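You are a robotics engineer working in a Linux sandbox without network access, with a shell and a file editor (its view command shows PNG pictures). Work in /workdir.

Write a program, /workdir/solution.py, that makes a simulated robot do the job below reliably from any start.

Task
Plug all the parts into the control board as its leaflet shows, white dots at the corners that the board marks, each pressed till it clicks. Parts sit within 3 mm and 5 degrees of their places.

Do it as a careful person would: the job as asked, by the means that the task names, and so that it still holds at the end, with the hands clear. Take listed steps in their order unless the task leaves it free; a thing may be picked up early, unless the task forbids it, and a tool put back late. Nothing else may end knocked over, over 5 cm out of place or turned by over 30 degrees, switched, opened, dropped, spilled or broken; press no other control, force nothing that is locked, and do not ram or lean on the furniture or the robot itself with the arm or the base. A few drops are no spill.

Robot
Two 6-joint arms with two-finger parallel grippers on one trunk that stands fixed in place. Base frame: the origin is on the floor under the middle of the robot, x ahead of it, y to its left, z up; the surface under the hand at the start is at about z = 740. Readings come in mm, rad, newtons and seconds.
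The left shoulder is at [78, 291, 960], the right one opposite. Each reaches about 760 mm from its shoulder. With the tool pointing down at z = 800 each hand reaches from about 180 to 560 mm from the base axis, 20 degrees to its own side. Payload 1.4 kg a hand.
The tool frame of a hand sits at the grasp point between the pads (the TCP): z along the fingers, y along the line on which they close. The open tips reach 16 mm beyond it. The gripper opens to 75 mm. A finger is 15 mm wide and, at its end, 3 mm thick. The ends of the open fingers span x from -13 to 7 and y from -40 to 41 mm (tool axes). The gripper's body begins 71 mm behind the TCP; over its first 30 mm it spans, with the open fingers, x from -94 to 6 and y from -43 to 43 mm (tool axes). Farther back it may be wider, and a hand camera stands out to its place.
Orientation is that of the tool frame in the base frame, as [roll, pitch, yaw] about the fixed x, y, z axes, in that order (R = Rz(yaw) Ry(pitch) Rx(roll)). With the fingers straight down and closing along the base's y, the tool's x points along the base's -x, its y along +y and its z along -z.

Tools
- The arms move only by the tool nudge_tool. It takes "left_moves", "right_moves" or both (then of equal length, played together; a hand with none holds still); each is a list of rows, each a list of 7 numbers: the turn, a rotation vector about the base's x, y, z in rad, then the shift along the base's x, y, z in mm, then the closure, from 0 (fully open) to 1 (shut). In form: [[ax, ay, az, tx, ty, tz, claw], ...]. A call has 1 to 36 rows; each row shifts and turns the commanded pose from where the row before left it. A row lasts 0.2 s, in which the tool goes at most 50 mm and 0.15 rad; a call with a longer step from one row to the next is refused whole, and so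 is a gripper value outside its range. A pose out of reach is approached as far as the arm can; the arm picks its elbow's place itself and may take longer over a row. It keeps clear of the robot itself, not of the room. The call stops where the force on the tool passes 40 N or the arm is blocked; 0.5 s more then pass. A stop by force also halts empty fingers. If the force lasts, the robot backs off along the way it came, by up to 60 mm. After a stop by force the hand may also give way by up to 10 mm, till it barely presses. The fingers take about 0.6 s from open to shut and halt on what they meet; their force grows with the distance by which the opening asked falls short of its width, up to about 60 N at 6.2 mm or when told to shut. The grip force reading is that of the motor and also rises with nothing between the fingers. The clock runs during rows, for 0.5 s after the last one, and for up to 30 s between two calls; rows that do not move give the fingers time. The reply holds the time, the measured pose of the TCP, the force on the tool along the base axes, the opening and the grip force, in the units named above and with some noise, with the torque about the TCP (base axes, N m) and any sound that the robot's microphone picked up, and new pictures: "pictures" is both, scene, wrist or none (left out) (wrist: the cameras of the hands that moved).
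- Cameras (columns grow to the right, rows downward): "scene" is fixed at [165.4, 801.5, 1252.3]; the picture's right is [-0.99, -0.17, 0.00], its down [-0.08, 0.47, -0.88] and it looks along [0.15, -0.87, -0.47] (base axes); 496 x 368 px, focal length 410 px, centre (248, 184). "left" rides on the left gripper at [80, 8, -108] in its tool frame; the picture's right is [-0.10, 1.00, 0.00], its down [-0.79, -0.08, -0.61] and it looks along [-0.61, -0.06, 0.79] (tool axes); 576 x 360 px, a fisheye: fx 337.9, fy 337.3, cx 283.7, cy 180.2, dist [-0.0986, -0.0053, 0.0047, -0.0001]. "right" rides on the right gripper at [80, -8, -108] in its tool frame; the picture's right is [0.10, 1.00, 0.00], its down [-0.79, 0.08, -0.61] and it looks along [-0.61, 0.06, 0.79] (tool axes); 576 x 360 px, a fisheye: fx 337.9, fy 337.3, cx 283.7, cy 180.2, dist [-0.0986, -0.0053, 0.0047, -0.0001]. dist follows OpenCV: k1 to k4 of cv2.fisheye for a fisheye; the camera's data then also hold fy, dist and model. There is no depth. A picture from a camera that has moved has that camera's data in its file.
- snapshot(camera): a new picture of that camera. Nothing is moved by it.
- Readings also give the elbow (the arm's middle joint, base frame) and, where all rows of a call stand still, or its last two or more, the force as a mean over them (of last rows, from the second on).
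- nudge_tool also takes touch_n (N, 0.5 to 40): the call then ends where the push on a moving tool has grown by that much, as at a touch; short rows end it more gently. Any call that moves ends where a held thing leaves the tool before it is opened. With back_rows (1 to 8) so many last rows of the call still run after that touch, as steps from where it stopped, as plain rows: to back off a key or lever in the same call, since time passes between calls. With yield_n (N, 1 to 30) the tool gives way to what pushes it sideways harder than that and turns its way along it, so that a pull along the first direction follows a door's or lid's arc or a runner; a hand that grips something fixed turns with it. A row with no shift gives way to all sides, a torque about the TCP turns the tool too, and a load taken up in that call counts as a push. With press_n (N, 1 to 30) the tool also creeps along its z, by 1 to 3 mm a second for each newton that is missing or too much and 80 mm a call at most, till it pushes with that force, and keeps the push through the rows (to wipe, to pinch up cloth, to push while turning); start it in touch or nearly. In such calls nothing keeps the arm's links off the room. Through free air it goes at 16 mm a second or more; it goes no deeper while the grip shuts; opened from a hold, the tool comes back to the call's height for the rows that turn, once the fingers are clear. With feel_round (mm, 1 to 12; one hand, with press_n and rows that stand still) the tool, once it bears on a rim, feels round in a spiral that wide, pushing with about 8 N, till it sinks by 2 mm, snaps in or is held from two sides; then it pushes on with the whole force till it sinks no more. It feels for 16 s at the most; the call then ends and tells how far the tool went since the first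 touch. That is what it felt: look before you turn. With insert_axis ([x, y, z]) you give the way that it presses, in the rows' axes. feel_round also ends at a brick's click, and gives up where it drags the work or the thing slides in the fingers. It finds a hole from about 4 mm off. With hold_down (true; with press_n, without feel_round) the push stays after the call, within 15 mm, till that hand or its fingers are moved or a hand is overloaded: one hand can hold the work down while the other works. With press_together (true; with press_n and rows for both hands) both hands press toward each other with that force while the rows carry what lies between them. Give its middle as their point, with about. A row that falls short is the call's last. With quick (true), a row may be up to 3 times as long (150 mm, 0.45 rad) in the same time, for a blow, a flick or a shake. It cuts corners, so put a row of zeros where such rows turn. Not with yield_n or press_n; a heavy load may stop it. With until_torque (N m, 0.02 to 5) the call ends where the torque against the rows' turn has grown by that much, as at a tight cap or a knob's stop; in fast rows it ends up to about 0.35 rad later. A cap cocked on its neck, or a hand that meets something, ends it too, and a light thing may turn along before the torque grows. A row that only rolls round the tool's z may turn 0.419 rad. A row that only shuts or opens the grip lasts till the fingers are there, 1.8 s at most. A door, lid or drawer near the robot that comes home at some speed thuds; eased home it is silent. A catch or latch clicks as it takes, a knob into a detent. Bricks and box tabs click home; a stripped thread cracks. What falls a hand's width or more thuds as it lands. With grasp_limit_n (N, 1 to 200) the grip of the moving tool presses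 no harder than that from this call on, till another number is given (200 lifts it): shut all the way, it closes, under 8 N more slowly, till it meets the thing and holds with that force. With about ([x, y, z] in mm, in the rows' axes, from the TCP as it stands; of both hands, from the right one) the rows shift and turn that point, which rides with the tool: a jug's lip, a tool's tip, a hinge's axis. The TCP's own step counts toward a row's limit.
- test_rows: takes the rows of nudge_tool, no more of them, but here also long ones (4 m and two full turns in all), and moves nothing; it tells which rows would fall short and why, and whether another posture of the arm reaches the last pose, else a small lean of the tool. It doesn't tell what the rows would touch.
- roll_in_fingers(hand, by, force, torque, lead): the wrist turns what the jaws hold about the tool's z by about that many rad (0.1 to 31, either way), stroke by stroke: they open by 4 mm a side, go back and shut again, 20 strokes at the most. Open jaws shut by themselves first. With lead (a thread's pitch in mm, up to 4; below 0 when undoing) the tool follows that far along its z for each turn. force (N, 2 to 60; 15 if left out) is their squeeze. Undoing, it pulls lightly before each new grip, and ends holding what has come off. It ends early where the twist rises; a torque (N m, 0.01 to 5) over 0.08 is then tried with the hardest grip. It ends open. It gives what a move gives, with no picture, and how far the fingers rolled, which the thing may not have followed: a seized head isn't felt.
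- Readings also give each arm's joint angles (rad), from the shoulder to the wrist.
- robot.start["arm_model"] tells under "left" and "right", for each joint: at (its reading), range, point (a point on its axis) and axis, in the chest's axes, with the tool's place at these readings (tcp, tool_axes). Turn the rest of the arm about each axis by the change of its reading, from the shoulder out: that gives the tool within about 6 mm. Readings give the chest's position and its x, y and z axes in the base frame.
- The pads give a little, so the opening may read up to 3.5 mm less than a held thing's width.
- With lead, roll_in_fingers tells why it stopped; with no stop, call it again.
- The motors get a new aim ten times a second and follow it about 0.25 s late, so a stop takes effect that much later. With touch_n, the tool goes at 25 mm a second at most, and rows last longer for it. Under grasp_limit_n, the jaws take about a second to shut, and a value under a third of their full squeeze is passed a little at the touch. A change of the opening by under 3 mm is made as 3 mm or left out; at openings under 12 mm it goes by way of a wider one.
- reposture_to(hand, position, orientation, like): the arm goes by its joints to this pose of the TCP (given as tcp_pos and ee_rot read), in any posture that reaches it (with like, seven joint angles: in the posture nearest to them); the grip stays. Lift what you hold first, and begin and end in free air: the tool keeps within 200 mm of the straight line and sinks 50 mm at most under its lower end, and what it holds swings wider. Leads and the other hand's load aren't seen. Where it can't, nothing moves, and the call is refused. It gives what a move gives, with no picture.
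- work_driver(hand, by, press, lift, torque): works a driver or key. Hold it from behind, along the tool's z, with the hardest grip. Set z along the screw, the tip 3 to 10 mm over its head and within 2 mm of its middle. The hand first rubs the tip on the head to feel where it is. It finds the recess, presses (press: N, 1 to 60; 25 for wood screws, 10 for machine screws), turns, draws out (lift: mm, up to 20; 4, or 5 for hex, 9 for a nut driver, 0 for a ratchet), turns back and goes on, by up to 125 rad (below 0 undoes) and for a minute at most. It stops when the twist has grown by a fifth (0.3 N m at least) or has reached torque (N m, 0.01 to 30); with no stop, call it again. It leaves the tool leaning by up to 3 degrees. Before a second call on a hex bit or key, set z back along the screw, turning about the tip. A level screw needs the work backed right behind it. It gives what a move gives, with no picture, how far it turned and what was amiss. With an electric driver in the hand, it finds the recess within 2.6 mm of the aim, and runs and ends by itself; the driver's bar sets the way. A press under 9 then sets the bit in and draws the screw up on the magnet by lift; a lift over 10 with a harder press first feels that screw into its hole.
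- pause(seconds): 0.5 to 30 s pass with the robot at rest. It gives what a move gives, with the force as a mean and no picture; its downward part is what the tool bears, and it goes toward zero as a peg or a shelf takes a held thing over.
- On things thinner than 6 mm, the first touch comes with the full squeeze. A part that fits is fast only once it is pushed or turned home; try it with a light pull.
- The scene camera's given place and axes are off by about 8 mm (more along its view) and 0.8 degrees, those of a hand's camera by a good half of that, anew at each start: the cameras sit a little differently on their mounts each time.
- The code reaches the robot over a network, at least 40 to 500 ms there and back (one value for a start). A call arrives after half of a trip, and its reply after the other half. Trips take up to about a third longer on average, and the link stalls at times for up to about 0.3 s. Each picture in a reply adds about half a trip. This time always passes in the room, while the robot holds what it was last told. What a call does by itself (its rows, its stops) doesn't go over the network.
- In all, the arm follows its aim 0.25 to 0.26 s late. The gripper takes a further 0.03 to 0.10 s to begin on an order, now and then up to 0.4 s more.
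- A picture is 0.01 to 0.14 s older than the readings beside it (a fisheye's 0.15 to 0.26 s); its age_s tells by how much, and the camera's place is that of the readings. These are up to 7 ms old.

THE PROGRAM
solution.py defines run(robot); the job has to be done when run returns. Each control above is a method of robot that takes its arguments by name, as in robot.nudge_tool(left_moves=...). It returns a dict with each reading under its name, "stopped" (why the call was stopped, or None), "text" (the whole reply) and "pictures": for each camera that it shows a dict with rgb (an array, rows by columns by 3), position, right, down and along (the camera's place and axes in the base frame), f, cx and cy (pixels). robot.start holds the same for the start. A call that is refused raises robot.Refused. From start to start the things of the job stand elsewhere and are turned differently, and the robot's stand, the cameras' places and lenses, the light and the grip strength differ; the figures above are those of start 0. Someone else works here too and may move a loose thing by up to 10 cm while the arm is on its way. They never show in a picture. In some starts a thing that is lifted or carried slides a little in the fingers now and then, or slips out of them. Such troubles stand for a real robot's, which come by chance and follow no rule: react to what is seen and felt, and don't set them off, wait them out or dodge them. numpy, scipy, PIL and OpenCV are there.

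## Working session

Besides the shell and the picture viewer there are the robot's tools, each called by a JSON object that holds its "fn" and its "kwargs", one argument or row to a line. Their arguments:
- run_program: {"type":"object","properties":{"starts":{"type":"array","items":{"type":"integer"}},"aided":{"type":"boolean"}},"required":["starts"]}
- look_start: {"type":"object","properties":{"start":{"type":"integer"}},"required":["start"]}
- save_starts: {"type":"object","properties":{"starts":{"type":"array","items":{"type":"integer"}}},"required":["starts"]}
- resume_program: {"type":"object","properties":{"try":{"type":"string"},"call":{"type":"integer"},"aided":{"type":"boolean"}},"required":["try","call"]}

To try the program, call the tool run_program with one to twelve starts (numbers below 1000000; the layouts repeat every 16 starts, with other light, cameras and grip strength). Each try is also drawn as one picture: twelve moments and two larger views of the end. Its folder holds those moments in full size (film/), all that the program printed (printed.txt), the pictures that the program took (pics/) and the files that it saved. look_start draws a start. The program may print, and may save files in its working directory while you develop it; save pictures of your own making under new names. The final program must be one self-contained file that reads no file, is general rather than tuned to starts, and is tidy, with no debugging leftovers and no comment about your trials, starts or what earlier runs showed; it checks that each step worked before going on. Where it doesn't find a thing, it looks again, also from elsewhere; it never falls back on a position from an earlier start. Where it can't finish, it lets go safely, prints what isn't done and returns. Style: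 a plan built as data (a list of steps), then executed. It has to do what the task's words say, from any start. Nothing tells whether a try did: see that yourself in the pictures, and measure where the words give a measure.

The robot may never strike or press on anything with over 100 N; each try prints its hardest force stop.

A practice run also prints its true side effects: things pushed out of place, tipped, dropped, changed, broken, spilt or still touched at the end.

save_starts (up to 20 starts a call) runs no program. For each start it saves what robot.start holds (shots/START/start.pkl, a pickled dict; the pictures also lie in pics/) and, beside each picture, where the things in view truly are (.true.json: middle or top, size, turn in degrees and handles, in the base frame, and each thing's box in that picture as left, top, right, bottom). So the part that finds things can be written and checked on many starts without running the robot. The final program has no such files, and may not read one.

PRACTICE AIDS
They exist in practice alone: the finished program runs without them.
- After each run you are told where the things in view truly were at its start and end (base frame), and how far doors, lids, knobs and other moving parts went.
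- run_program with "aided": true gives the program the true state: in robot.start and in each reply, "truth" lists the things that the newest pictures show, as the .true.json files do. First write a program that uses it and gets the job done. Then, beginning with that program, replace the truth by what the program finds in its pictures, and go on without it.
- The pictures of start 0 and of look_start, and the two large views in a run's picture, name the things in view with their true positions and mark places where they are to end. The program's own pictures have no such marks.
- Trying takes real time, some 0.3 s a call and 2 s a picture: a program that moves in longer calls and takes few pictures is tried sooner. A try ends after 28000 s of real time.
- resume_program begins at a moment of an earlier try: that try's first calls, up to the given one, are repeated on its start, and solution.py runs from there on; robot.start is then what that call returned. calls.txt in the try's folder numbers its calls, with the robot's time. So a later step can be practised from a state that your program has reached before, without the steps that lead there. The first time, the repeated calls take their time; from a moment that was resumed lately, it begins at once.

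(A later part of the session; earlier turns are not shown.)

View /workdir/runs/033_start65/film.png

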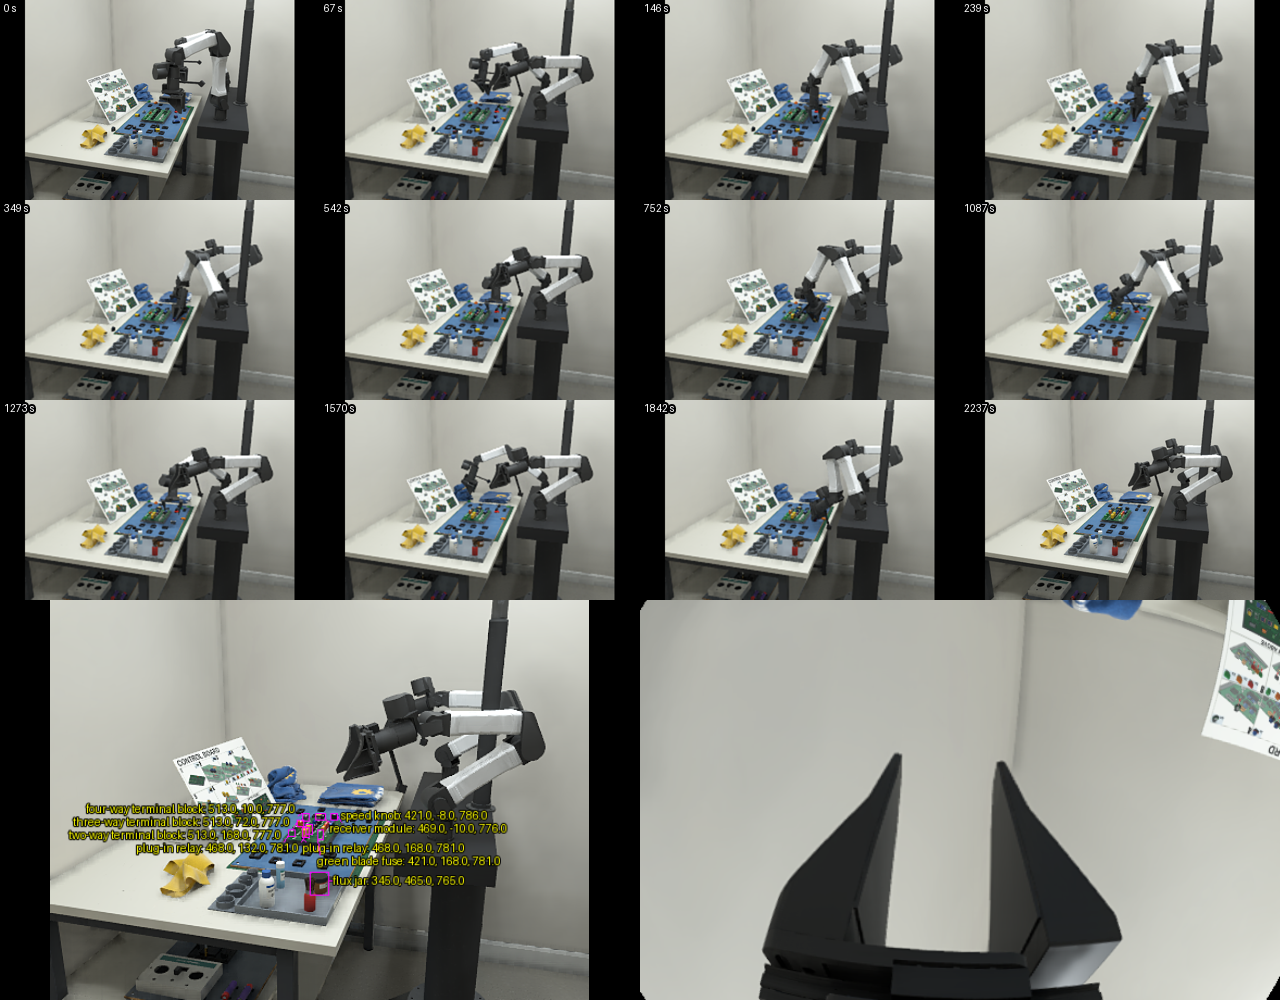

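```bash
cd /workdir; sed -n 1,480p final.py
```

```text
"""Plugs the fifteen loose parts into the control board in the order of its leaflet.

Lengths are in mm. Poses are 4 x 4 matrices. The bench frame has its origin on the blue mat under
the middle of the board, x away from the robot, y to its left and z up.
"""
import contextlib
import functools
import itertools
from collections import namedtuple

import cv2
import numpy as np
from scipy.ndimage import map_coordinates
from scipy.optimize import least_squares, linear_sum_assignment
from scipy.spatial import ConvexHull
from scipy.spatial.transform import Rotation

DEG = np.pi / 180


# ---------------------------------------------------------------- poses

def turn(vector):
    return cv2.Rodrigues(np.array(vector, float))[0]


def turn_vector(rotation):
    return Rotation.from_matrix(rotation).as_rotvec()


def pose(rotation=None, place=(0, 0, 0)):
    result = np.eye(4)
    if rotation is not None:
        result[:3, :3] = rotation
    result[:3, 3] = place
    return result


def shift(x=0.0, y=0.0, z=0.0):
    return pose(None, (x, y, z))


def spin(axis, degrees):
    return pose(turn(np.eye(3)["xyz".index(axis)] * degrees * DEG))


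def inverse(frame):
    return pose(frame[:3, :3].T, -frame[:3, :3].T @ frame[:3, 3])


def carry(frame, points):
    return np.asarray(points, float) @ frame[:3, :3].T + frame[:3, 3]


def moved(frame, twist):
    """The frame turned about its own origin and shifted, both along the outer axes."""
    return pose(turn(twist[:3]) @ frame[:3, :3], frame[:3, 3] + twist[3:])


def twist_between(start, end):
    return np.r_[turn_vector(end[:3, :3] @ start[:3, :3].T), end[:3, 3] - start[:3, 3]]


def apart(a, b):
    """Distance in mm and angle in degrees between two poses."""
    twist = twist_between(a, b)
    return np.linalg.norm(twist[3:]), np.linalg.norm(twist[:3]) / DEG


# ---------------------------------------------------------------- shapes

Solid = namedtuple("Solid", "material x y z form", defaults=[None])


class Shape:
    """A rigid set of solids. Their form is None for a box, "round" for an upright cylinder, or a hull."""

    def __init__(self, solids):
        solids = [Solid(*solid) for solid in solids]
        self.materials = np.array([MATERIALS.index(s.material) for s in solids])
        self.low, self.high = np.array([(s.x, s.y, s.z) for s in solids], float).transpose(2, 0, 1)
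        self.forms = [s.form for s in solids]
        steps = np.array(list(itertools.product((0, 0.5, 1), repeat=3)))
        self.lattice = self.low[:, None] + steps * (self.high - self.low)[:, None]


def hull(material, corners):
    planes = np.unique(ConvexHull(corners).equations.round(5), axis=0)
    return material, *zip(np.min(corners, 0), np.max(corners, 0)), planes.astype(np.float32)


def box(material, x, y, size_x, size_y, bottom, top):
    return material, (x - size_x / 2, x + size_x / 2), (y - size_y / 2, y + size_y / 2), (bottom, top)


def cylinder(material, x, y, diameter, bottom, top):
    return box(material, x, y, diameter, diameter, bottom, top) + ("round",)


def walls(material, x, y, size_x, size_y, thickness, bottom, top):
    """Four walls round an opening of the given size."""
    return [solid for side in (-1, 1) for solid in (
        box(material, x + side * (size_x + thickness) / 2, y, thickness, size_y + 2 * thickness, bottom, top),
        box(material, x, y + side * (size_y + thickness) / 2, size_x, thickness, bottom, top))]


PALETTE = dict(void=(120, 120, 120), table=(200, 188, 172), cutting=(61, 95, 76), mat=(82, 110, 145),
               wood=(185, 130, 75), plate=(69, 70, 74), pcb=(49, 101, 70), black=(52, 51, 53),
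               white=(230, 230, 230), print=(150, 172, 150), green=(60, 155, 81), orange=(238, 133, 50),
               grey=(112, 113, 117), metal=(170, 170, 170), yellow=(235, 195, 50), red=(215, 53, 46),
               blue=(32, 72, 165), azure=(56, 90, 168), navy=(60, 66, 78))
MATERIALS = list(PALETTE)
COLOURS = np.array(list(PALETTE.values()), float)

# ---------------------------------------------------------------- the bench

TABLE, BOARD_TOP, RIM = -8.0, 17.6, 8.0
MAT = (-180.4, 159.5), (-299.5, 301)
Socket = namedtuple("Socket", "x y size_x size_y material dotted print_width")
SOCKETS = {
    "CPU": Socket(-44, -36, 18.2, 44.2, "black", True, 11),
    "DRV A": Socket(4, 16, 16.2, 22.3, "black", True, 17),
    "DRV B": Socket(4, -20, 16.2, 22.3, "black", True, 17),
    "5 V": Socket(4, -56, 21.1, 15.1, "black", True, 8),
    "RX": Socket(4, -90, 13.2, 21.1, "black", True, 7.5),
    "K1": Socket(4, 88, 13.2, 20.4, "black", False, 7),
    "K2": Socket(4, 52, 13.2, 20.4, "black", False, 7),
    "SENSORS": Socket(46, -70, 9.5, 32.1, "grey", True, 24),
    "POWER": Socket(46, -8, 9.5, 24.4, "orange", True, 20),
    "MOTOR B": Socket(46, 46, 9.5, 17.0, "green", True, 22),
    "MOTOR A": Socket(46, 88, 9.5, 17.0, "green", True, 22),
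    "50 A": Socket(-44, 12, 4.7, 26.6, "white", False, 11),
    "40 A": Socket(-44, 50, 4.7, 26.6, "white", False, 11),
    "30 A": Socket(-44, 88, 4.7, 26.6, "white", False, 11),
}
SHAFT = (-44, -88)
HOLDERS = [(110, 216, 18.2, 44.6), (45, 165.7, 15.3, 21.6), (45, 246, 13.4, 21.3), (-25.2, 165.7, 16.4, 22.5),
           (-25.2, 246, 16.4, 22.5), (-95.3, 165.7, 20.6, 13.4), (-95.3, 246, 13.5, 20.4),
           (110, -209.3, 9, 31.5), (40, -169.6, 9, 16.3), (40, -249.3, 9, 16.3), (-27.6, -169.6, 9, 23.8),
           (-94.6, -174.7, 4.5, 26.6), (-94.6, -254.4, 4.5, 26.6), (-150, -174.7, 4.5, 26.6)]


def board_solids():
    solids = [box("plate", 0, 0, 152, 232, 0, 7.8), box("black", 0, 0, 132, 212, 7.8, BOARD_TOP - 2),
              box("pcb", 0, 0, 140, 220, BOARD_TOP - 2, BOARD_TOP),
              box("print", 63, 20, 3.5, 61, BOARD_TOP, BOARD_TOP + 0.05),
              box("metal", *SHAFT, 12.7, 12.7, BOARD_TOP, BOARD_TOP + 7),
              cylinder("metal", *SHAFT, 5.8, BOARD_TOP, BOARD_TOP + 22)]
    for s in SOCKETS.values():
        solids += walls(s.material, s.x, s.y, s.size_x, s.size_y, 2, BOARD_TOP, BOARD_TOP + RIM)
        solids.append(box("print", s.x - s.size_x / 2 - 5.7, s.y, 3.8, s.print_width, BOARD_TOP, BOARD_TOP + 0.05))
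        if s.dotted:
            solids.append(cylinder("white", s.x - s.size_x / 2 - 3.7, s.y + s.size_y / 2 + 4.2, 5,
                                   BOARD_TOP, BOARD_TOP + 0.1))
    return solids


BOARD = Shape(board_solids())
BENCH = Shape([("table", (-217, 330), (-560, 560), (-38, TABLE - 0.6)),
               ("cutting", (-200.6, 169.8), (-308.6, 310), (TABLE - 0.6, TABLE + 0.4)),
               ("wood", *MAT, (TABLE, -1.6)), ("mat", (-178.5, 157.7), (-297, 298.5), (-1.6, 0))]
              + [wall for holder in HOLDERS for wall in walls("black", *holder, 7, 0, 7.9)])

# Where a part sits on the board, and how far above that it first touches.
Seat = namedtuple("Seat", "frame mouth")
SEATS = {label: Seat(shift(s.x, s.y, BOARD_TOP), RIM) for label, s in SOCKETS.items()}
SEATS["shaft"] = Seat(shift(*SHAFT, BOARD_TOP + 11.5), 10.5)


# ---------------------------------------------------------------- the parts
# A part's frame has its origin under the middle of its plug, and the bench's axes once it is plugged in.

def dot(x, y, height):
    return cylinder("white", x, y, 4.2, height, height + 0.3)


def fuse(colour):
    return [box("metal", 0, 0, 3.5, 25.4, 0, 10.7), box(colour, 0, 0, 3.7, 7.6, 0.8, 10.7),
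            box(colour, 0, 0, 8.9, 29, 10.7, 30), box("metal", 0, 0, 4.6, 7, 30, 30.05)]


def terminal(colour, ways):
    length, places = 7.62 * ways, 7.62 * (np.arange(ways) - (ways - 1) / 2)
    return ([box(colour, 0, 0, 8, length, 0, 8.3), box(colour, 2.9, 0, 15, length, 8.3, 22.2),
             dot(-1, length / 2 - 2.4, 22.2)]
            + [box("black", 10.4, y, 0.2, 3.6, 11.7, 16.1) for y in places]
            + [cylinder("metal", 5.5, y, 4.2, 22.2, 22.3) for y in places])


PART_SOLIDS = {
    "processor": [box("black", 0, 0, 17, 43, 0, 13.6), box("azure", 0, 0, 19, 45, 13.6, 15.2),
                  box("metal", 0, 18.3, 8.8, 8, 15.2, 18.8), box("black", 0, -4.9, 8.4, 8.4, 15.2, 16.2),
                  box("wood", 0, -15.8, 3.2, 3.9, 15.2, 16.8), box("metal", 2.5, 5.7, 3, 4.4, 15.2, 16.4),
                  dot(-4.4, 11.5, 15.2)],
    "driver": [box("black", 0, 0, 15, 21, 0, 8.5), box("red", 0, 0, 17, 23, 8.5, 10.1),
               box("blue", 0, -3.1, 13.5, 14.3, 10.1, 12.1), box("black", 3.6, 8, 5, 5, 10.1, 13.6),
               cylinder("wood", 3.6, 8, 2.8, 13.6, 13.9), dot(-4.6, 8, 10.1)]
              + [box("blue", 0, -3.1 + 3.3 * fin, 13.5, 1.1, 12.1, 22) for fin in range(-2, 3)],
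    "regulator": [box("black", 0, 0, 20, 14, 0, 8.4), box("pcb", 0, 0, 22, 16, 8.4, 10),
                  box("grey", 4.6, 0, 11.5, 11.5, 10, 18), cylinder("metal", -6.2, -3, 7.5, 10, 19),
                  dot(-6.1, 4.9, 10)],
    "receiver": [box("black", 0, 0, 12, 20, 0, 8.3), box("navy", 0, 0, 30, 20, 8.3, 20),
                 box("yellow", 4.3, 0, 17.8, 16.9, 20, 20.1), dot(-12.1, 7.5, 20)],
    "relay": [box("black", 0, 0, 12, 19, 0, 8.6), box("yellow", 0, 0, 15.6, 22.7, 8.6, 30.7)],
    "grey terminal": terminal("grey", 4), "orange terminal": terminal("orange", 3),
    "green terminal": terminal("green", 2),
    "red fuse": fuse("red"), "orange fuse": fuse("orange"), "green fuse": fuse("green"),
    "knob": [cylinder("black", 0, 0, 20, 0, 16), cylinder("metal", 0, 0, 15, 16, 16.3)],
}

# Each part and its socket, in the leaflet's order.
LEAFLET = [("processor", "CPU"), ("driver", "DRV A"), ("driver", "DRV B"), ("regulator", "5 V"), ("receiver", "RX"),
           ("relay", "K1"), ("relay", "K2"), ("grey terminal", "SENSORS"), ("orange terminal", "POWER"),
           ("green terminal", "MOTOR A"), ("green terminal", "MOTOR B"), ("red fuse", "50 A"),
           ("orange fuse", "40 A"), ("green fuse", "30 A"), ("knob", "shaft")]


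# ---------------------------------------------------------------- drawing what a camera should see

class Lens:
    """The fisheye of a hand camera."""

    def __init__(self, picture):
        self.focus = np.array([picture["f"], picture["fy"]])
        self.centre = np.array([picture["cx"], picture["cy"]])
        self.dist = np.r_[picture["dist"][::-1], 1.0]
        self.size = np.array(picture["rgb"].shape[1::-1])
        self.grids = {}

    def project(self, points):
        radius = np.hypot(points[..., 0], points[..., 1]) + 1e-9
        angle = np.minimum(np.arctan2(radius, points[..., 2]), 1.6)
        bent = angle * np.polyval(self.dist, angle * angle)
        return points[..., :2] * (bent / radius)[..., None] * self.focus + self.centre

    def rays(self, pixels):
        flat = (pixels - self.centre) / self.focus
        bent = np.linalg.norm(flat, axis=-1) + 1e-9
        angles = np.linspace(0, 1.6, 2000)
        angle = np.interp(bent, angles * np.polyval(self.dist, angles ** 2), angles)
        return np.concatenate([flat * (np.sin(angle) / bent)[..., None], np.cos(angle)[..., None]], -1)

    def grid(self, scale):
        """Per pixel of the scaled picture: a jittered ray, and how the pixel follows a point at distance 1."""
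        if scale not in self.grids:
            width, height = (self.size * scale).astype(int)
            pixels = np.stack(np.meshgrid(np.arange(width), np.arange(height)), -1)
            jitter = (pixels @ [[0.7549, 0.5698], [0.5698, 0.2451]]) % 1
            rays = self.rays((pixels + jitter) / scale - 0.5)
            slope = np.stack([self.project(rays + e * 1e-4) - self.project(rays) for e in np.eye(3)], -1)
            self.grids[scale] = rays.astype(np.float32), (slope * 1e4 * scale).astype(np.float32)
        return self.grids[scale]


def enter_box(origin, rays, low, high):
    """Distance at which each ray enters the box (inf where it misses) and the axis of that face."""
    a = [(low[k] - origin[k]) / rays[k] for k in range(3)]
    b = [(high[k] - origin[k]) / rays[k] for k in range(3)]
    x, y, z = map(np.minimum, a, b)
    near = np.maximum(np.maximum(x, y), z)
    far = functools.reduce(np.minimum, map(np.maximum, a, b))
    return np.where((near < far) & (near > 0), near, np.inf), np.where(z == near, 2, y == near)


def enter_cylinder(origin, rays, low, high):
    x, y = origin[0] - (low[0] + high[0]) / 2, origin[1] - (low[1] + high[1]) / 2
    square = rays[0] ** 2 + rays[1] ** 2
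    middle = -(x * rays[0] + y * rays[1]) / square
    half = np.sqrt(np.maximum(middle ** 2 - (x * x + y * y - ((high[0] - low[0]) / 2) ** 2) / square, 0))
    a, b = (low[2] - origin[2]) / rays[2], (high[2] - origin[2]) / rays[2]
    cap = np.minimum(a, b)
    near, far = np.maximum(cap, middle - half), np.minimum(np.maximum(a, b), middle + half)
    return np.where((near < far) & (near > 0), near, np.inf), 2 * (cap == near)


def enter_hull(origin, rays, planes):
    slopes = np.tensordot(planes[:, :3], rays, 1)
    reach = -(planes @ np.float32([*origin, 1]))[:, None, None] / slopes
    entries = np.where(slopes < 0, reach, -np.inf)
    near, far = entries.max(0), np.where(slopes < 0, np.inf, reach).min(0)
    return np.where((near < far) & (near > 0), near, np.inf), np.abs(planes[:, :3]).argmax(1)[entries.argmax(0)]


Drawing = namedtuple("Drawing", "face depth body material upward")


def draw(lens, camera, bodies, window, scale):
    """Casts the rays of a window (left, top, right, bottom) at (shape, pose) pairs.

    Gives each pixel's face and depth, and each face's body, material and slope. Face 0 is the void.
    """
    left, top, right, bottom = (int(edge * scale) for edge in window)
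    rays = lens.grid(scale)[0][top:bottom, left:right]
    face = np.zeros(rays.shape[:2], np.int32)
    depth = np.full(rays.shape[:2], 1e4, np.float32)
    owners, materials, upward = [-1], [0], [0.0]
    for index, (shape, frame) in enumerate(bodies):
        view = inverse(camera) @ frame
        pixels = (lens.project(carry(view, shape.lattice)) + 0.5) * scale - (left, top)
        low, high = pixels.min(1), pixels.max(1)
        pad = 1 + 0.04 * (high - low).max(1, keepdims=True)
        low, high = (np.clip(edge, 0, face.shape[::-1]).astype(int) for edge in (low - pad, high + pad + 1))
        seen = np.flatnonzero((high > low).all(1))
        if not len(seen):
            continue
        first, last = low[seen].min(0), high[seen].max(0)
        patch = rays[first[1]:last[1], first[0]:last[0]]
        local = (view[:3, :3].T.astype(np.float32) @ patch.reshape(-1, 3).T + 1e-9).reshape(3, *patch.shape[:2])
        origin = inverse(view)[:3, 3].tolist()
        for k in seen:
            (u0, v0), (u1, v1) = low[k], high[k]
            part = local[:, v0 - first[1]:v1 - first[1], u0 - first[0]:u1 - first[0]]
            if isinstance(shape.forms[k], np.ndarray):
                distance, axis = enter_hull(origin, part, shape.forms[k])
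            else:
                enter = enter_cylinder if shape.forms[k] else enter_box
                distance, axis = enter(origin, part, shape.low[k].tolist(), shape.high[k].tolist())
            nearer = distance < depth[v0:v1, u0:u1]
            np.copyto(depth[v0:v1, u0:u1], distance, where=nearer)
            np.copyto(face[v0:v1, u0:u1], axis + len(owners), where=nearer)
            owners += [index] * 3
            materials += [shape.materials[k]] * 3
            upward += list(frame[2, :3] * np.where(origin > shape.low[k], 1, -1))
    return Drawing(face, depth, np.array(owners), np.array(materials), np.array(upward))


# ---------------------------------------------------------------- comparing a picture with a drawing

def blur(image, sigma):
    if sigma < 4:
        return cv2.GaussianBlur(image, (0, 0), sigma)
    size = image.shape[1::-1]
    small = cv2.resize(image, (size[0] // 4 + 1, size[1] // 4 + 1), interpolation=cv2.INTER_AREA)
    return cv2.resize(cv2.GaussianBlur(small, (0, 0), sigma / 4), size)


class Shot:
    """A picture of a hand camera, with the pixels that the robot does not hide."""

    softness = 0.9

    def __init__(self, lens, rgb, clear):
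        self.lens, self.image = lens, rgb.astype(np.float32)
        self.clear = clear.astype(np.float32)
        self.whole = (0, 0, *lens.size)

    def patch(self, window, scale):
        left, top, right, bottom = window
        return [cv2.resize(np.float32(layer[top:bottom, left:right]), None, fx=scale, fy=scale,
                           interpolation=cv2.INTER_AREA if scale < 1 else cv2.INTER_LINEAR)
                for layer in (self.image, self.clear)]


def lit(materials, upward):
    """The colours of faces whose normals point upward by so much; the mat tints those in shade."""
    light = np.interp(upward, (-1, 0, 1), (0.22, 0.35, 1.0))[..., None]
    return (COLOURS[materials] * light + (1 - light) * (-2, 0, 7)).astype(np.float32)


def nominal_colours(drawing):
    return lit(drawing.material, drawing.upward)


def paint(shot, drawing, window, scale, smooth, reach):
    """Colours a drawing like the picture: one colour for like faces, and slowly changing light.

    Gives the smoothed picture, the coloured drawing and the trust in each pixel. What lies behind all
    that is drawn counts as one more face in a small window, and is left out of a whole picture.
    """
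    image, clear = shot.patch(window, scale)
    image = blur(image, smooth)
    sigma = np.hypot(smooth, shot.softness * scale)
    clear = cv2.erode(clear * (drawing.face > 0) if window == shot.whole else clear, np.ones((2 * int(sigma) + 3,) * 2))
    colours = nominal_colours(drawing)
    kinds = (drawing.body * len(MATERIALS) + drawing.material) * 3 + np.arange(len(colours)) % 3
    kinds = np.unique(kinds, return_inverse=True)[1]
    groups, trust = kinds[drawing.face].ravel(), clear
    for step in range(3):
        model, weight = blur(colours[drawing.face], sigma), cv2.merge([trust + 1e-4] * 3)
        model *= blur(image * weight, reach) / blur(model * weight, reach)
        error = blur(cv2.transform((image - model) ** 2, np.ones((1, 3))), 1.5)
        trust = clear / (1 + error / (1500 if step < 2 else 500))
        if step < 2:
            seen, drawn = (np.stack([np.bincount(groups, layer.ravel(), kinds.max() + 1)
                                     for layer in cv2.split(blur(source * weight, sigma))], 1)
                           for source in (image, model))
            colours *= np.clip((seen + 400) / (drawn + 400), 0.5, 2)[kinds].astype(np.float32)
    return image, model, trust


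def pull(shot, camera, bodies, movers, pivot, window, scale, smooth=0.8, reach=8):
    """For each moving body, normal equations for the twist about the pivot that brings it onto the picture.

    Also gives how well their edges agree with it, from 0 to 1.
    """
    drawing = draw(shot.lens, camera, bodies, window, scale)
    image, model, trust = paint(shot, drawing, window, scale, smooth, reach)
    kernel = np.ones((2 * int(1.5 * np.hypot(smooth, shot.softness * scale) + 0.5) + 1,) * 2)
    groups = [drawing.body == mover for mover in movers] + [~np.isin(drawing.body, movers)]
    *depths, others = (cv2.erode(np.where(group[drawing.face], drawing.depth, np.float32(1e4)), kernel) for group in groups)
    depth = functools.reduce(np.minimum, depths)
    along_u, along_v = (cv2.Sobel(model, -1, a, 1 - a, scale=1 / 8) for a in (1, 0))
    strength = cv2.transform(along_u ** 2 + along_v ** 2, np.ones((1, 3)))
    rows, columns = np.nonzero((strength > 6) & (trust > 0.01) & (depth < 2000) & (others > depth - 8))
    if len(rows) < 30:
        return np.zeros((len(movers), 6, 6)), np.zeros((len(movers), 6)), 0.0
    rays, slopes = (g[rows + int(window[1] * scale), columns + int(window[0] * scale)] for g in shot.lens.grid(scale))
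    depth, owner = depth[rows, columns, None], np.argmin([layer[rows, columns] for layer in depths], 0)
    slopes = slopes @ camera[:3, :3].T / depth[..., None]
    arms = carry(camera, rays * depth) - pivot
    flow = np.concatenate([np.cross(arms[:, None], slopes), slopes], -1)
    gradient = np.stack([along_u[rows, columns], along_v[rows, columns]], -1)
    effects = (-gradient @ flow).reshape(-1, 6)
    weighted = np.array([effects.T * np.repeat(trust[rows, columns] * (owner == k), 3) for k in range(len(movers))])
    weighted /= 3000 * max(scale, 1) ** 2
    seen = np.stack([cv2.Sobel(image, -1, a, 1 - a, scale=1 / 8)[rows, columns] for a in (1, 0)], -1)
    norms = [np.sqrt((g ** 2).sum((1, 2)) + 4) for g in (gradient, seen)]
    agreement = np.average((gradient * seen).sum((1, 2)) / norms[0] / norms[1], weights=np.minimum(norms[0], 20))
    return weighted @ effects, weighted @ (image - model)[rows, columns].ravel(), agreement


def doubt(degrees, mm):
    """The spread of a twist."""
    return np.diag(np.r_[np.broadcast_to(degrees, 3) * DEG, np.broadcast_to(mm, 3)] ** 2)


Fix = namedtuple("Fix", "agreement camera board information")
SLIDE = [2, 3, 4]


def slid(frame, step):
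    """The frame turned about its upright axis and shifted along the table."""
    return moved(frame, np.eye(6)[:, SLIDE] @ step)


def locate_camera(shot, guess, bodies, spread, scales):
    """Moves guesses of the poses of the camera and the board till the first two bodies, bench and board, fit.

    spread is that of the camera's guess in degrees and mm. The information is about both poses.
    """
    camera, board = guess, bodies[1][1]
    prior, sliding = np.zeros((9, 9)), np.zeros((9, 9))
    prior[:6, :6], sliding[6:, 6:] = np.linalg.inv(doubt(*spread)), np.diag([0.2 * DEG, 0.5, 0.5] ** np.full(3, -2.0))
    for scale in scales:
        normals, pulls, agreement = pull(shot, camera, [bodies[0], (BOARD, board), *bodies[2:]], [0, 1],
                                         camera[:3, 3], shot.whole, scale)
        links = np.array([np.c_[-np.eye(6), np.eye(6)[:, SLIDE] * k] for k in (0, 1)])
        links[1, 3:, 6] = np.cross((0, 0, 1), camera[:3, 3] - board[:3, 3])
        information = np.einsum("kia,kij,kjb->ab", links, normals, links) + sliding
        away = np.r_[twist_between(guess, camera), twist_between(bodies[1][1], board)[SLIDE]]
        step = np.linalg.solve(information + prior, np.einsum("kia,ki->a", links, pulls) - (prior + sliding) @ away)
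        camera, board = moved(camera, step[:6] * (1.5 if scale < 1 else 1.15)), slid(board, step[6:])
    return Fix(agreement, camera, board, information)


def tones(image):
    """Greenness, blueness and darkness: what tells the board, the mat and the holders apart."""
    red, green, blue = cv2.split(np.log(image + 15))
    return cv2.merge([2 * (green - red), 2 * (blue - green), np.clip(4.3 - np.maximum(green, blue), 0, 0.5) * 2])


def search_camera(shot, guess, bodies, reach):
    """Locates a camera whose guess may be off by some degrees, and by reach mm along the table."""
    cell = 5
    floor = np.stack([*np.mgrid[-260:240:cell, -400:400:cell], np.full((100, 160), 10)], -1)

    def from_above(image, camera):
        pixels = shot.lens.project(carry(inverse(camera), floor)).astype(np.float32)
        return cv2.remap(image, pixels, None, cv2.INTER_LINEAR)

    above = shift(z=700) @ spin("x", 180) @ spin("z", 90)
    drawing = draw(shot.lens, above, bodies, shot.whole, 1)
    plan = blur(from_above(tones(nominal_colours(drawing)[drawing.face]), above), 1)
    margin = int(reach / cell)
    plan = cv2.copyMakeBorder(plan - blur(plan, 12), *[margin] * 4, cv2.BORDER_CONSTANT)
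    seen, guesses = cv2.merge([tones(blur(shot.image, 2)), shot.clear]), []
    for roll, pitch, yaw in itertools.product((-4, 0, 4), repeat=3):
        camera = moved(guess, np.r_[roll, pitch, yaw, 0, 0, 0] * DEG)
        view = from_above(seen, camera)
        weight = view[..., 3:] * (np.linalg.norm(floor - camera[:3, 3], axis=-1) < 2.5 * camera[2, 3])[..., None]
```

```bash
cd /workdir; sed -n 481,900p final.py
```

```text
        weight, view = np.repeat(weight, 3, 2), view[..., :3]
        view = (view - blur(view * weight, 12) / (blur(weight, 12) + 1e-3)) * weight
        scores = cv2.matchTemplate(plan, view, cv2.TM_CCORR)
        scores /= np.sqrt(cv2.matchTemplate(plan ** 2, weight, cv2.TM_CCORR).clip(0) * (view ** 2).sum()) + 10
        _, score, _, (column, row) = cv2.minMaxLoc(scores)
        guesses.append((score, shift((row - margin) * cell, (column - margin) * cell) @ camera))
    guesses.sort(key=lambda entry: -entry[0])
    rough = [locate_camera(shot, camera, bodies, (6, 30), (0.25,) * 5 + (0.5,) * 3) for _, camera in guesses[:4]]
    return locate_camera(shot, max(rough, key=lambda fix: fix.agreement).camera, bodies, (3, 10), (0.5, 0.5, 0.5, 1, 1, 1))


# ---------------------------------------------------------------- finding parts

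def sphere(count):
    index = np.arange(count) + 0.5
    z, angle = 1 - 2 * index / count, index * np.pi * (3 - 5 ** 0.5)
    return np.stack([np.sqrt(1 - z * z) * np.cos(angle), np.sqrt(1 - z * z) * np.sin(angle), z], 1)


DIRECTIONS = sphere(240).astype(np.float32)
SLOPES = np.array([0, 0.55, 1.0])
RESTS = {"upright": np.eye(4), "back": spin("y", -90), "front": spin("y", 90), "left": spin("x", -90),
         "right": spin("x", 90), "head": spin("y", 180)}


def surface(shape, spacing):
    """Spots on all faces of a shape: rows of place, normal, area and material."""
    spots = []
    for low, high, form, material in zip(shape.low, shape.high, shape.forms, shape.materials):
        half, counts = (high - low) / 2, np.maximum(((high - low) / spacing).round(), 1).astype(int)
        for axis, sign in itertools.product(range(3), (-1, 1)):
            ticks = [[sign] if k == axis else (np.arange(n) + 0.5) * 2 / n - 1 for k, n in enumerate(counts)]
            units = np.array(list(itertools.product(*ticks)))
            area = 4 * half.prod() / half[axis] / len(units)
            for unit in units if area > 1.5 else ():
                normal, radius = sign * np.eye(3)[axis], np.hypot(*unit[:2])
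                if form and axis < 2:
                    unit = np.r_[unit[:2] / radius, unit[2]]
                    normal = unit * (1, 1, 0)
                if not form or axis < 2 or radius < 1:
                    spots.append([*(low + half * (1 + unit)), *normal, area / (radius ** 2 if form and axis < 2 else 1),
                                  material])
    return np.array(spots, np.float32)


class Kind:
    """One kind of part: its shape, spots on its surface, and from which directions each can be seen."""

    def __init__(self, name):
        self.name, self.shape = name, Shape(PART_SOLIDS[name])
        self.turns = range(0, 360, 15) if name == "knob" else (0, 180) if name == "relay" or "fuse" in name else (0,)
        self.low, self.high = self.shape.low.min(0), self.shape.high.max(0)
        self.middle = (self.low + self.high) / 2
        spots = surface(self.shape, 2.6)
        eyes, rays = (spots[:, None, :3] + 100 * DIRECTIONS).T, -DIRECTIONS.T[..., None]
        first = np.min([(enter_cylinder if form else enter_box)(eyes, rays, low, high)[0]
                        for low, high, form in zip(self.shape.low, self.shape.high, self.shape.forms)], 0)
        facing = DIRECTIONS @ spots[:, 3:6].T > 0
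        open_to = (first > 99.95) & facing
        used = open_to.sum(0) > 15
        self.open_to = (open_to | ~facing & (open_to.sum(0) > 90))[:, used]
        self.points, self.normals, self.areas = spots[used, :3], spots[used, 3:6], spots[used, 6]
        self.materials, self.spot_material = np.unique(spots[used, 7].astype(int), return_inverse=True)
        corners = np.r_[self.shape.lattice[[not form for form in self.shape.forms]].reshape(-1, 3), self.points]
        self.corners = corners[ConvexHull(corners).vertices]
        self.rests = np.array([self.resting(spin("z", yaw) @ rest, 0, 0, 0) for face, rest in RESTS.items()
                               if len(self.turns) == 1 or face not in ("front", "right") for yaw in range(0, 360, 20)
                               if face not in ("upright", "head") or yaw < 360 / len(self.turns)])

    def centre(self, frame):
        return frame[..., :3, :3] @ self.middle + frame[..., :3, 3]

    def resting(self, attitude, x, y, ground):
        """The pose with that attitude whose middle is over (x, y) and which touches the ground."""
        lowest = carry(attitude, self.corners)[:, 2].min()
        return shift(*(x, y) - carry(attitude, self.middle)[:2], ground - lowest) @ attitude


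def ground_height(x, y):
    on_mat = (MAT[0][0] < x) & (x < MAT[0][1]) & (MAT[1][0] < y) & (y < MAT[1][1])
    return np.where((np.abs(x) < 70) & (np.abs(y) < 110), BOARD_TOP, np.where(on_mat, 0, TABLE))


def tone(colours):
    return np.log(np.maximum(colours, 0) + np.float32(14))


def oddness(difference, hue=0.2, darker=0.35, lighter=0.35):
    """From 0 to 1, how unlike two tones are, if light and shade may differ by about so much."""
    red, green, blue = np.moveaxis(difference, -1, 0)
    light = (red + green + blue) / 3
    cost = (red * red + green * green + blue * blue - 3 * light * light) / hue ** 2
    cost += (light / np.where(light < 0, np.float32(darker), np.float32(lighter))) ** 2
    return cost / (cost + 3)


class View:
    """A picture from a known pose, with what in it differs from the bodies known to be there."""

    def __init__(self, shot, camera, bodies):
        self.shot, self.camera = shot, camera
        drawing = draw(shot.lens, camera, bodies, shot.whole, 1)
        image, model, trust = paint(shot, drawing, shot.whole, 1, 0.5, 24)
        plain = np.select([drawing.material == MATERIALS.index(name) for name in ("mat", "pcb", "table")],
                          [1, 0.2, 0.02]).astype(np.float32)[drawing.face] * (trust > 0.5)
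        seen, drawn = (layer * plain[..., None] for layer in (image, nominal_colours(drawing)[drawing.face]))
        gain = np.divide(*(blur(layer, 24) + 0.02 * layer.mean((0, 1)) + 1e-4 for layer in (seen, drawn)))
        seen = tone(image / gain)
        on_mat = blur(np.float32(drawing.material == MATERIALS.index("mat"))[drawing.face], 1.5)
        odd = oddness(seen - tone(model / gain), 0.15 - 0.09 * on_mat, 0.35, 0.25 - 0.15 * on_mat)
        small = cv2.resize((image / gain).clip(0, 255).astype(np.uint8), None, fx=0.25, fy=0.25)
        clutter = oddness(seen - tone(cv2.resize(cv2.medianBlur(small, 21), shot.lens.size).astype(np.float32)), 0.15)
        odd = np.select([drawing.face == 0, (drawing.material == MATERIALS.index("table"))[drawing.face]],
                        [np.maximum(clutter, 0.35), np.minimum(odd, clutter + 0.15)], odd)
        depth = cv2.dilate(drawing.depth, np.ones((3, 3)))
        self.layers = np.dstack([seen, odd, shot.clear, depth]).astype(np.float16)

    def pixels(self, points):
        return self.shot.lens.project(carry(inverse(self.camera), points)).astype(np.float32)

    def sample(self, points):
        """Tone, oddness, clearness and known depth where the points appear."""
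        size = self.shot.lens.size
        pixels = self.pixels(points)
        low = np.clip(pixels.min((0, 1)).astype(int) - 1, 0, size - 2)
        high = np.clip(pixels.max((0, 1)).astype(int) + 2, low + 2, size)
        layers = self.layers[low[1]:high[1], low[0]:high[0]].astype(np.float32)
        seen, rest = (cv2.remap(np.ascontiguousarray(part), pixels - low.astype(np.float32), None, cv2.INTER_LINEAR)
                      for part in (layers[..., :3], layers[..., 3:]))
        return seen, *cv2.split(rest)

    def worth(self, place):
        """How much this view can tell about a part at the place."""
        _, _, clear, depth = self.sample(place + 14 * DIRECTIONS[None, ::8])
        distance = np.linalg.norm(place - self.camera[:3, 3])
        return (clear * (depth > distance - 40)).mean() ** 3 * (200 / distance) ** 2


def evidence(kind, seen, odd, clear):
    """How much better than the known bodies each material of a part, in shade to lit, explains each pixel."""
    colours = tone(lit(*np.meshgrid(kind.materials, SLOPES, indexing="ij"))).reshape(-1, 3)
    return np.stack([(odd - oddness(seen - colour)) * clear for colour in colours])


class Patch:
    """The evidence for a part round a place, as a camera turned to it would see it."""

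    HALF = 45

    def __init__(self, kind, view, place):
        self.kind, self.eye = kind, view.camera[:3, 3]
        self.distance = np.linalg.norm(place - self.eye)
        along = (place - self.eye) / self.distance
        right = np.cross(view.camera[:3, 1], along)
        right /= np.linalg.norm(right)
        axes = np.stack([right, np.cross(along, right), along], 1)
        self.inward = inverse(pose(axes, self.eye))
        ticks = np.arange(-self.HALF, self.HALF + 1)
        seen, odd, clear, depth = view.sample(place + np.stack(np.meshgrid(ticks, ticks), -1) @ axes[:, :2].T)
        layers = np.array([cv2.resize(layer, None, fx=2, fy=2)
                           for layer in (*evidence(kind, seen, odd, clear), clear, depth)])
        self.evidence, self.clear, self.depth = layers[:-2].ravel(), layers[-2].ravel(), layers[-1].ravel()

    def rate(self, frames):
        """For a stack of poses: the evidence over the part's outline, and the area in view, in square mm."""
        kind, width = self.kind, 4 * self.HALF + 2
        views = (self.inward @ frames).astype(np.float32)
        x, y, z = np.moveaxis(views[:, :3, :3] @ kind.points.T + views[:, :3, 3:], 1, 0)
        zoom = np.float32(2 * self.distance) / z
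        column, row = (np.clip(k * zoom + width // 2, 0, width - 1).astype(np.int32) for k in (x, y))
        cells = row * width + column
        toward = np.einsum("nij,ni->nj", frames[:, :3, :3], self.eye - kind.centre(frames))
        toward = (toward / np.linalg.norm(toward, axis=1, keepdims=True)).astype(np.float32)
        areas = np.maximum(toward @ kind.normals.T, 0) * kind.areas * kind.open_to[(toward @ DIRECTIONS.T).argmax(1)]
        areas *= (z < self.depth[cells] + 2) * zoom * zoom / 4
        upward = frames[:, 2, :3].astype(np.float32) @ kind.normals.T
        layer = kind.spot_material * len(SLOPES) + (upward > 0.28) + (upward > 0.78)
        return (self.evidence[layer * width * width + cells] * areas).sum(1), (self.clear[cells] * areas).sum(1)


Match = namedtuple("Match", "score quality frame")


class Matcher:
    """Rates poses of one kind of part near one place, by the views that show the place best."""

    def __init__(self, kind, views, place, count=3):
        self.kind = kind
        worths = np.array([view.worth(place) for view in views])
        best = [k for k in np.argsort(-worths)[:count] if worths[k] > 0.15 * worths.max() > 0.005]
        self.views, self.best = [views[k] for k in best], worths.max()
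        self.patches = [Patch(kind, view, place) for view in self.views]
        self.weights = np.sqrt(worths[best]) / np.sqrt(worths[best]).sum()
        self.random = np.random.default_rng(0)

    def rate(self, frames):
        rates = sum(weight * np.array(patch.rate(frames)) for weight, patch in zip(self.weights, self.patches))
        return rates[0], rates[0] / (rates[1] + 20)

    def improve(self, frame, spread, rounds=5, count=70):
        """Closes in on the best pose within about so many degrees round and mm along each axis."""
        spread = np.array(spread) * np.repeat([DEG, 1], 3)
        for _ in range(rounds):
            twists = self.random.normal(size=(count, 6)) * spread
            centred = frame @ shift(*self.kind.middle)
            frames = np.tile(centred, (count, 1, 1))
            frames[:, :3, :3] = Rotation.from_rotvec(twists[:, :3]).as_matrix() @ centred[:3, :3]
            frames[:, :3, 3] += twists[:, 3:]
            elite = twists[np.argsort(-self.rate(frames @ shift(*-self.kind.middle))[0])[:count // 7]]
            frame = moved(centred, elite.mean(0)) @ shift(*-self.kind.middle)
            spread = 0.5 * spread + 0.55 * elite.std(0)
        return Match(*np.ravel(self.rate(frame[None])), frame)

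    def slide(self, frame, ways):
        """The best pose that a part reaches by a mix of the twists, each taken up to once in either sense."""
        for spread in (1, 0.4):
            twists = self.random.uniform(-spread, spread, (300, len(ways))) @ ways
            frames = np.array([moved(frame @ shift(*self.kind.middle), twist) for twist in twists]) @ shift(*-self.kind.middle)
            frame = frames[self.rate(frames)[0].argmax()]
        return frame

    def glance(self, x, y):
        """The best score near (x, y) of the part resting on any of its faces, and the poses that come close."""
        grounds = [shift(x, y, ground_height(x, y))]
        ring = np.array([(1, 0), (-1, 0), (0, 1), (0, -1)])
        heights = ground_height(*((x, y) + 17 * ring).T)
        if np.ptp(heights) > 0:
            fall = heights @ ring / np.linalg.norm(heights @ ring)
            grounds.append(shift(x, y, heights.min() + 4) @ pose(turn(np.r_[fall[1], -fall[0], 0] * 22 * DEG))
                           @ shift(*4 * fall))
        frames = np.concatenate([ground @ self.kind.rests for ground in grounds])
        tries = np.array([shift(*step) @ frames for step in ((0, 0), (5, 0), (-5, 0), (0, 5), (0, -5))])
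        scores = np.array([self.rate(row)[0] for row in tries])
        return scores.max(), [tries[scores[:, k].argmax(), k] for k in np.argsort(-scores.max(0))[:10]]

    def explore(self, starts):
        kind = self.kind
        rough = distinct(kind, [self.improve(frame, (1, 1, 7, 2.5, 2.5, 0.5), 2, 35) for frame in starts])
        return distinct(kind, [self.improve(match.frame, (7, 7, 4, 1.5, 1.5, 1.5)) for match in rough[:3]])

    def decide(self, matches, bodies, known=None):
        """The pose whose drawing fits best, among the matches and the other ways up of the best one.

        Where the views hardly tell them apart, one like the known pose wins.
        """
        kind = self.kind
        centred = matches[0].frame @ shift(*kind.middle)
        rivals = [self.improve(centred @ pose(way) @ shift(*-kind.middle), (6, 6, 4, 1.5, 1.5, 1.5), 3, 42)
                  for way in Rotation.create_group("O").as_matrix()]
        rivals = distinct(kind, matches + rivals)
        frames = [match.frame for k, match in enumerate(rivals[:14])
                  if k < 2 or match.score > 0.6 * rivals[0].score and (k < 5 or usual(match.frame))]
        frames += [] if known is None else [known]
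        for keep, rounds in ((3, 2), (1, 4)):
            frames = [refine(kind, frame, self.views, bodies, doubt(8, 3), rounds) for frame in frames]
            flaws = blemishes(kind, frames, self.views, bodies) - [
                12 * usual(frame) + 15 * (known is not None and mismatch(kind, frame, known)[1] < 30) for frame in frames]
            frames = [frames[k] for k in np.argsort(flaws)[:keep] if flaws[k] < flaws.min() + 70]
        return Match(*np.ravel(self.rate(frames[0][None])), frames[0])


def usual(frame):
    """Loose parts mostly stand or lie on their backs."""
    return max(frame[2, 0], frame[2, 2]) > 0.75


def distinct(kind, matches):
    matches = sorted(matches, key=lambda match: -match.score)
    return [match for k, match in enumerate(matches)
            if all(mismatch(kind, match.frame, better.frame)[1] > 25 for better in matches[:k])]


def skewed(kind, frame, degrees, axis=(0, 0, 1)):
    """A part's pose turned about an axis through its middle."""
    return moved(frame @ shift(*kind.middle), np.r_[np.multiply(axis, degrees * DEG), 0, 0, 0]) @ shift(*-kind.middle)


def mismatch(kind, a, b):
    """Distance and angle between two poses of a part, not counting turns that leave it looking the same."""
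    between, angles = b[:3, :3].T @ a[:3, :3], np.array(kind.turns) * DEG
    trace = ((between[0, 0] + between[1, 1]) * np.cos(angles) + (between[0, 1] - between[1, 0]) * np.sin(angles)).max()
    return np.linalg.norm(kind.centre(a) - kind.centre(b)), np.arccos(min((trace + between[2, 2] - 1) / 2, 1)) / DEG


def likely_places(views):
    """The places on the bench where something of a part's size stands out."""
    x, y = np.mgrid[-216:204:4, -324:332:4]
    floor = np.stack([x, y, ground_height(x, y) + 9], -1)
    heat, total = 0, 0.05
    for view in views:
        _, odd, clear, depth = view.sample(floor)
        distance = np.linalg.norm(floor - view.camera[:3, 3], axis=-1)
        weight = clear * (depth > distance - 30) * np.where(depth < 2000, 1, 0.3) * (200 / distance) ** 3
        heat, total = heat + odd * weight, total + weight
    heat = blur(np.float32(heat / total), 1.7)
    heat -= cv2.morphologyEx(heat, cv2.MORPH_OPEN, np.ones((13, 13)))
    clutter = (x > 190) | (x < -208) | (y < -312) | (y > np.where(x < 105, 316, 326)) | (x > 172) & (np.abs(y) < 180)
    heat[clutter] = 0
    peaks = (heat == cv2.dilate(heat, np.ones((7, 7)))) & (heat > 0.13)
    places = floor[peaks].astype(float)
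    for place, peak in list(zip(places, heat[peaks])) * 3:
        weight = (heat - peak / 2).clip(0, peak / 4) * (np.hypot(x - place[0], y - place[1]) < 19)
        place[:] = np.tensordot(weight, floor) / weight.sum()
    return places


def find_parts(kinds, views, bodies, taken):
    """A match for each of the kinds, which may repeat, or None where nothing fits away from the taken places."""
    different = list(dict.fromkeys(kinds))
    places = [place for place in likely_places(views) if max(view.worth(place) for view in views) > 0.05
              and all(np.linalg.norm((place - other)[:2]) > 14 for other in taken)]
    glances = [[Matcher(kind, views, place, 2).glance(*place[:2]) for place in places] for kind in different]
    scores = np.array([[glance[0] * 1.15 + 70 for glance in row] + [0] * len(kinds) for row in glances])
    rows, found = [different.index(kind) for kind in kinds], {}
    while True:
        pairs = list(zip(rows, linear_sum_assignment(scores[rows], maximize=True)[1]))
        chosen = [pair for pair in pairs if scores[pair] > 0]
        fresh = [pair for pair in chosen if pair not in found]
        for row, column in fresh:
            found[row, column] = Matcher(different[row], views, places[column]).explore(glances[row][column][1])
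            scores[row, column] = found[row, column][0].score - 20
        centres = {pair: different[pair[0]].centre(found[pair][0].frame) for pair in chosen}
        doubles = [a for a, b in itertools.combinations(sorted(chosen, key=scores.item), 2)
                   if np.linalg.norm(centres[a] - centres[b]) < 13]
        if doubles and not fresh:
            scores[doubles[0]] = -1
        elif not fresh:
            return [Matcher(kind, views, centres[pair]).decide(found[pair], bodies) if pair in chosen else None
                    for kind, pair in zip(kinds, pairs)]


def window_round(view, points):
    pixels, size = view.pixels(points), view.shot.lens.size
    low = np.clip(pixels.min(0).astype(int) - 9, 0, size - 20)
    return *low, *np.clip(pixels.max(0).astype(int) + 10, low + 20, size)


def refine(kind, frame, views, bodies, spread, rounds=5):
    """Moves a part's pose till its edges fit the views. spread is the pose's, about the part's middle."""
    guess = centred = frame @ shift(*kind.middle)
    prior = np.linalg.inv(spread)
    for _ in range(rounds):
        information, gradient = prior, prior @ twist_between(centred, guess)
        for view in views:
            window = window_round(view, carry(frame, kind.corners))
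            scale = 2 if max(np.subtract(window[2:], window[:2])) < 90 else 1
            more = pull(view.shot, view.camera, bodies + [(kind.shape, frame)], [len(bodies)], centred[:3, 3],
                        window, scale, 0.6 * scale, 12 * scale)
            information, gradient = information + more[0][0], gradient + more[1][0]
        centred = moved(centred, 1.3 * np.linalg.solve(information, gradient))
        frame = centred @ shift(*-kind.middle)
    return frame


def agreement(kind, frame, view, bodies):
    """How well the edges in a view bear out a part's pose, from 0 to 1."""
    return pull(view.shot, view.camera, bodies + [(kind.shape, frame)], [len(bodies)], frame[:3, 3],
                window_round(view, carry(frame, kind.corners)), 2, 1.2, 24)[2]


def missing_dot(drawing, body, image, clear):
    """From 0 to 1, how plainly the picture lacks the white dot that the drawing shows on a body."""
    dot = ((drawing.body == body) & (drawing.material == MATERIALS.index("white")))[drawing.face] & (clear > 0.99)
    if dot.sum() < 40:
        return 0.0
    near, between, far = (cv2.dilate(np.uint8(dot), np.ones((size, size))) > 0 for size in (3, 7, 11))
    shown, seen = (np.percentile(white[near], 80) - np.median(white[far & ~between])
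                   for white in tone(np.min([blur(nominal_colours(drawing)[drawing.face], 2), image], -1)))
    return np.interp(shown, (0.15, 0.35), (0, 1)) * np.interp(seen, (0.03, 0.15), (1, 0))


def blemishes(kind, frames, views, bodies):
    """For rival poses of a part, the area in square mm that the views leave unexplained; a missing dot adds to it."""
    points = np.concatenate([carry(frame, kind.corners) for frame in frames])
    areas = np.zeros(len(frames))
    for view in views:
        window = window_round(view, points)
        zoom = np.linalg.norm(points.mean(0) - view.camera[:3, 3]) / view.shot.lens.focus[0] / 2
        for k, frame in enumerate(frames):
            drawing = draw(view.shot.lens, view.camera, bodies + [(kind.shape, frame)], window, 2)
            image, model, _ = paint(view.shot, drawing, window, 2, 1.0, 40)
            odd, clear = oddness(tone(image) - tone(model), 0.2, 0.16, 0.16), view.shot.patch(window, 2)[1]
            areas[k] += ((odd * clear).sum() * zoom ** 2 + 50 * missing_dot(drawing, len(bodies), image, clear)) / len(views)
    return areas


def settled(kind, frame, camera, before):
    """One view leaves a part's distance open: moves it along the line of sight to the height it likely has."""
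    centre = kind.centre(frame)
    if mismatch(kind, frame, before)[1] < 25 and laid_flat(kind, before) is None:
        drop = centre[2] - kind.centre(before)[2]
    else:
        drop = carry(frame, kind.corners)[:, 2].min() - ground_height(*centre[:2])
    sight = centre - camera[:3, 3]
    return shift(*-sight / sight[2] * drop) @ frame if abs(drop) < 7 else frame


def laid_flat(kind, frame, leeway=1):
    """The pose near this one in which the part rests on a face on level ground, or None if there is none."""
    rest = max(RESTS.values(), key=lambda rest: rest[2, :3] @ frame[2, :3])
    turned = frame[:3, :3] @ rest[:3, :3].T
    x, y, _ = kind.centre(frame)
    flat = kind.resting(spin("z", np.arctan2(turned[1, 0] - turned[0, 1], turned[0, 0] + turned[1, 1]) / DEG) @ rest,
                        x, y, ground_height(x, y))
    distance, angle = mismatch(kind, flat, frame)
    return flat if distance < 3 * leeway and angle < 12 * leeway else None


# ---------------------------------------------------------------- the arm's joints

JOINT_LOW = np.array([-2.58, -1.53, 0.35, -1.53, -1.53, -2.05])
JOINT_HIGH = np.array([2.58, 2.05, 3.05, 1.53, 1.53, 2.05])
JOINT_AXES = np.array([(0, 0, 1), (0, 1, 0), (0, 1, 0), (0, 1, 0), (-1, 0, 0), (0, 0, 1)], float)
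JOINT_TURNS = np.pad(np.cross(np.eye(3), JOINT_AXES[:, None]), ((0, 0), (0, 1), (0, 1)))
JOINT_STEPS = np.array([(0, 0, 0), (20, 0, 0), (0, 0, 264), (-60, 0, 245), (0, 0, 74), (0, 0, 0)], float)
STRETCHED = 0.7  # An arm whose elbow is straighter than this may sway for a while after a long move.
STIFFNESS = np.array([80, 80, 80, 10, 10, 10.0])
WRIST_TO_TOOL = np.array([44, 0, 166.3])
SHOULDER = {"left": np.array([60, 300, 960.0]), "right": np.array([60, -300, 960.0])}
SIDE = {"left": 1, "right": -1}
```

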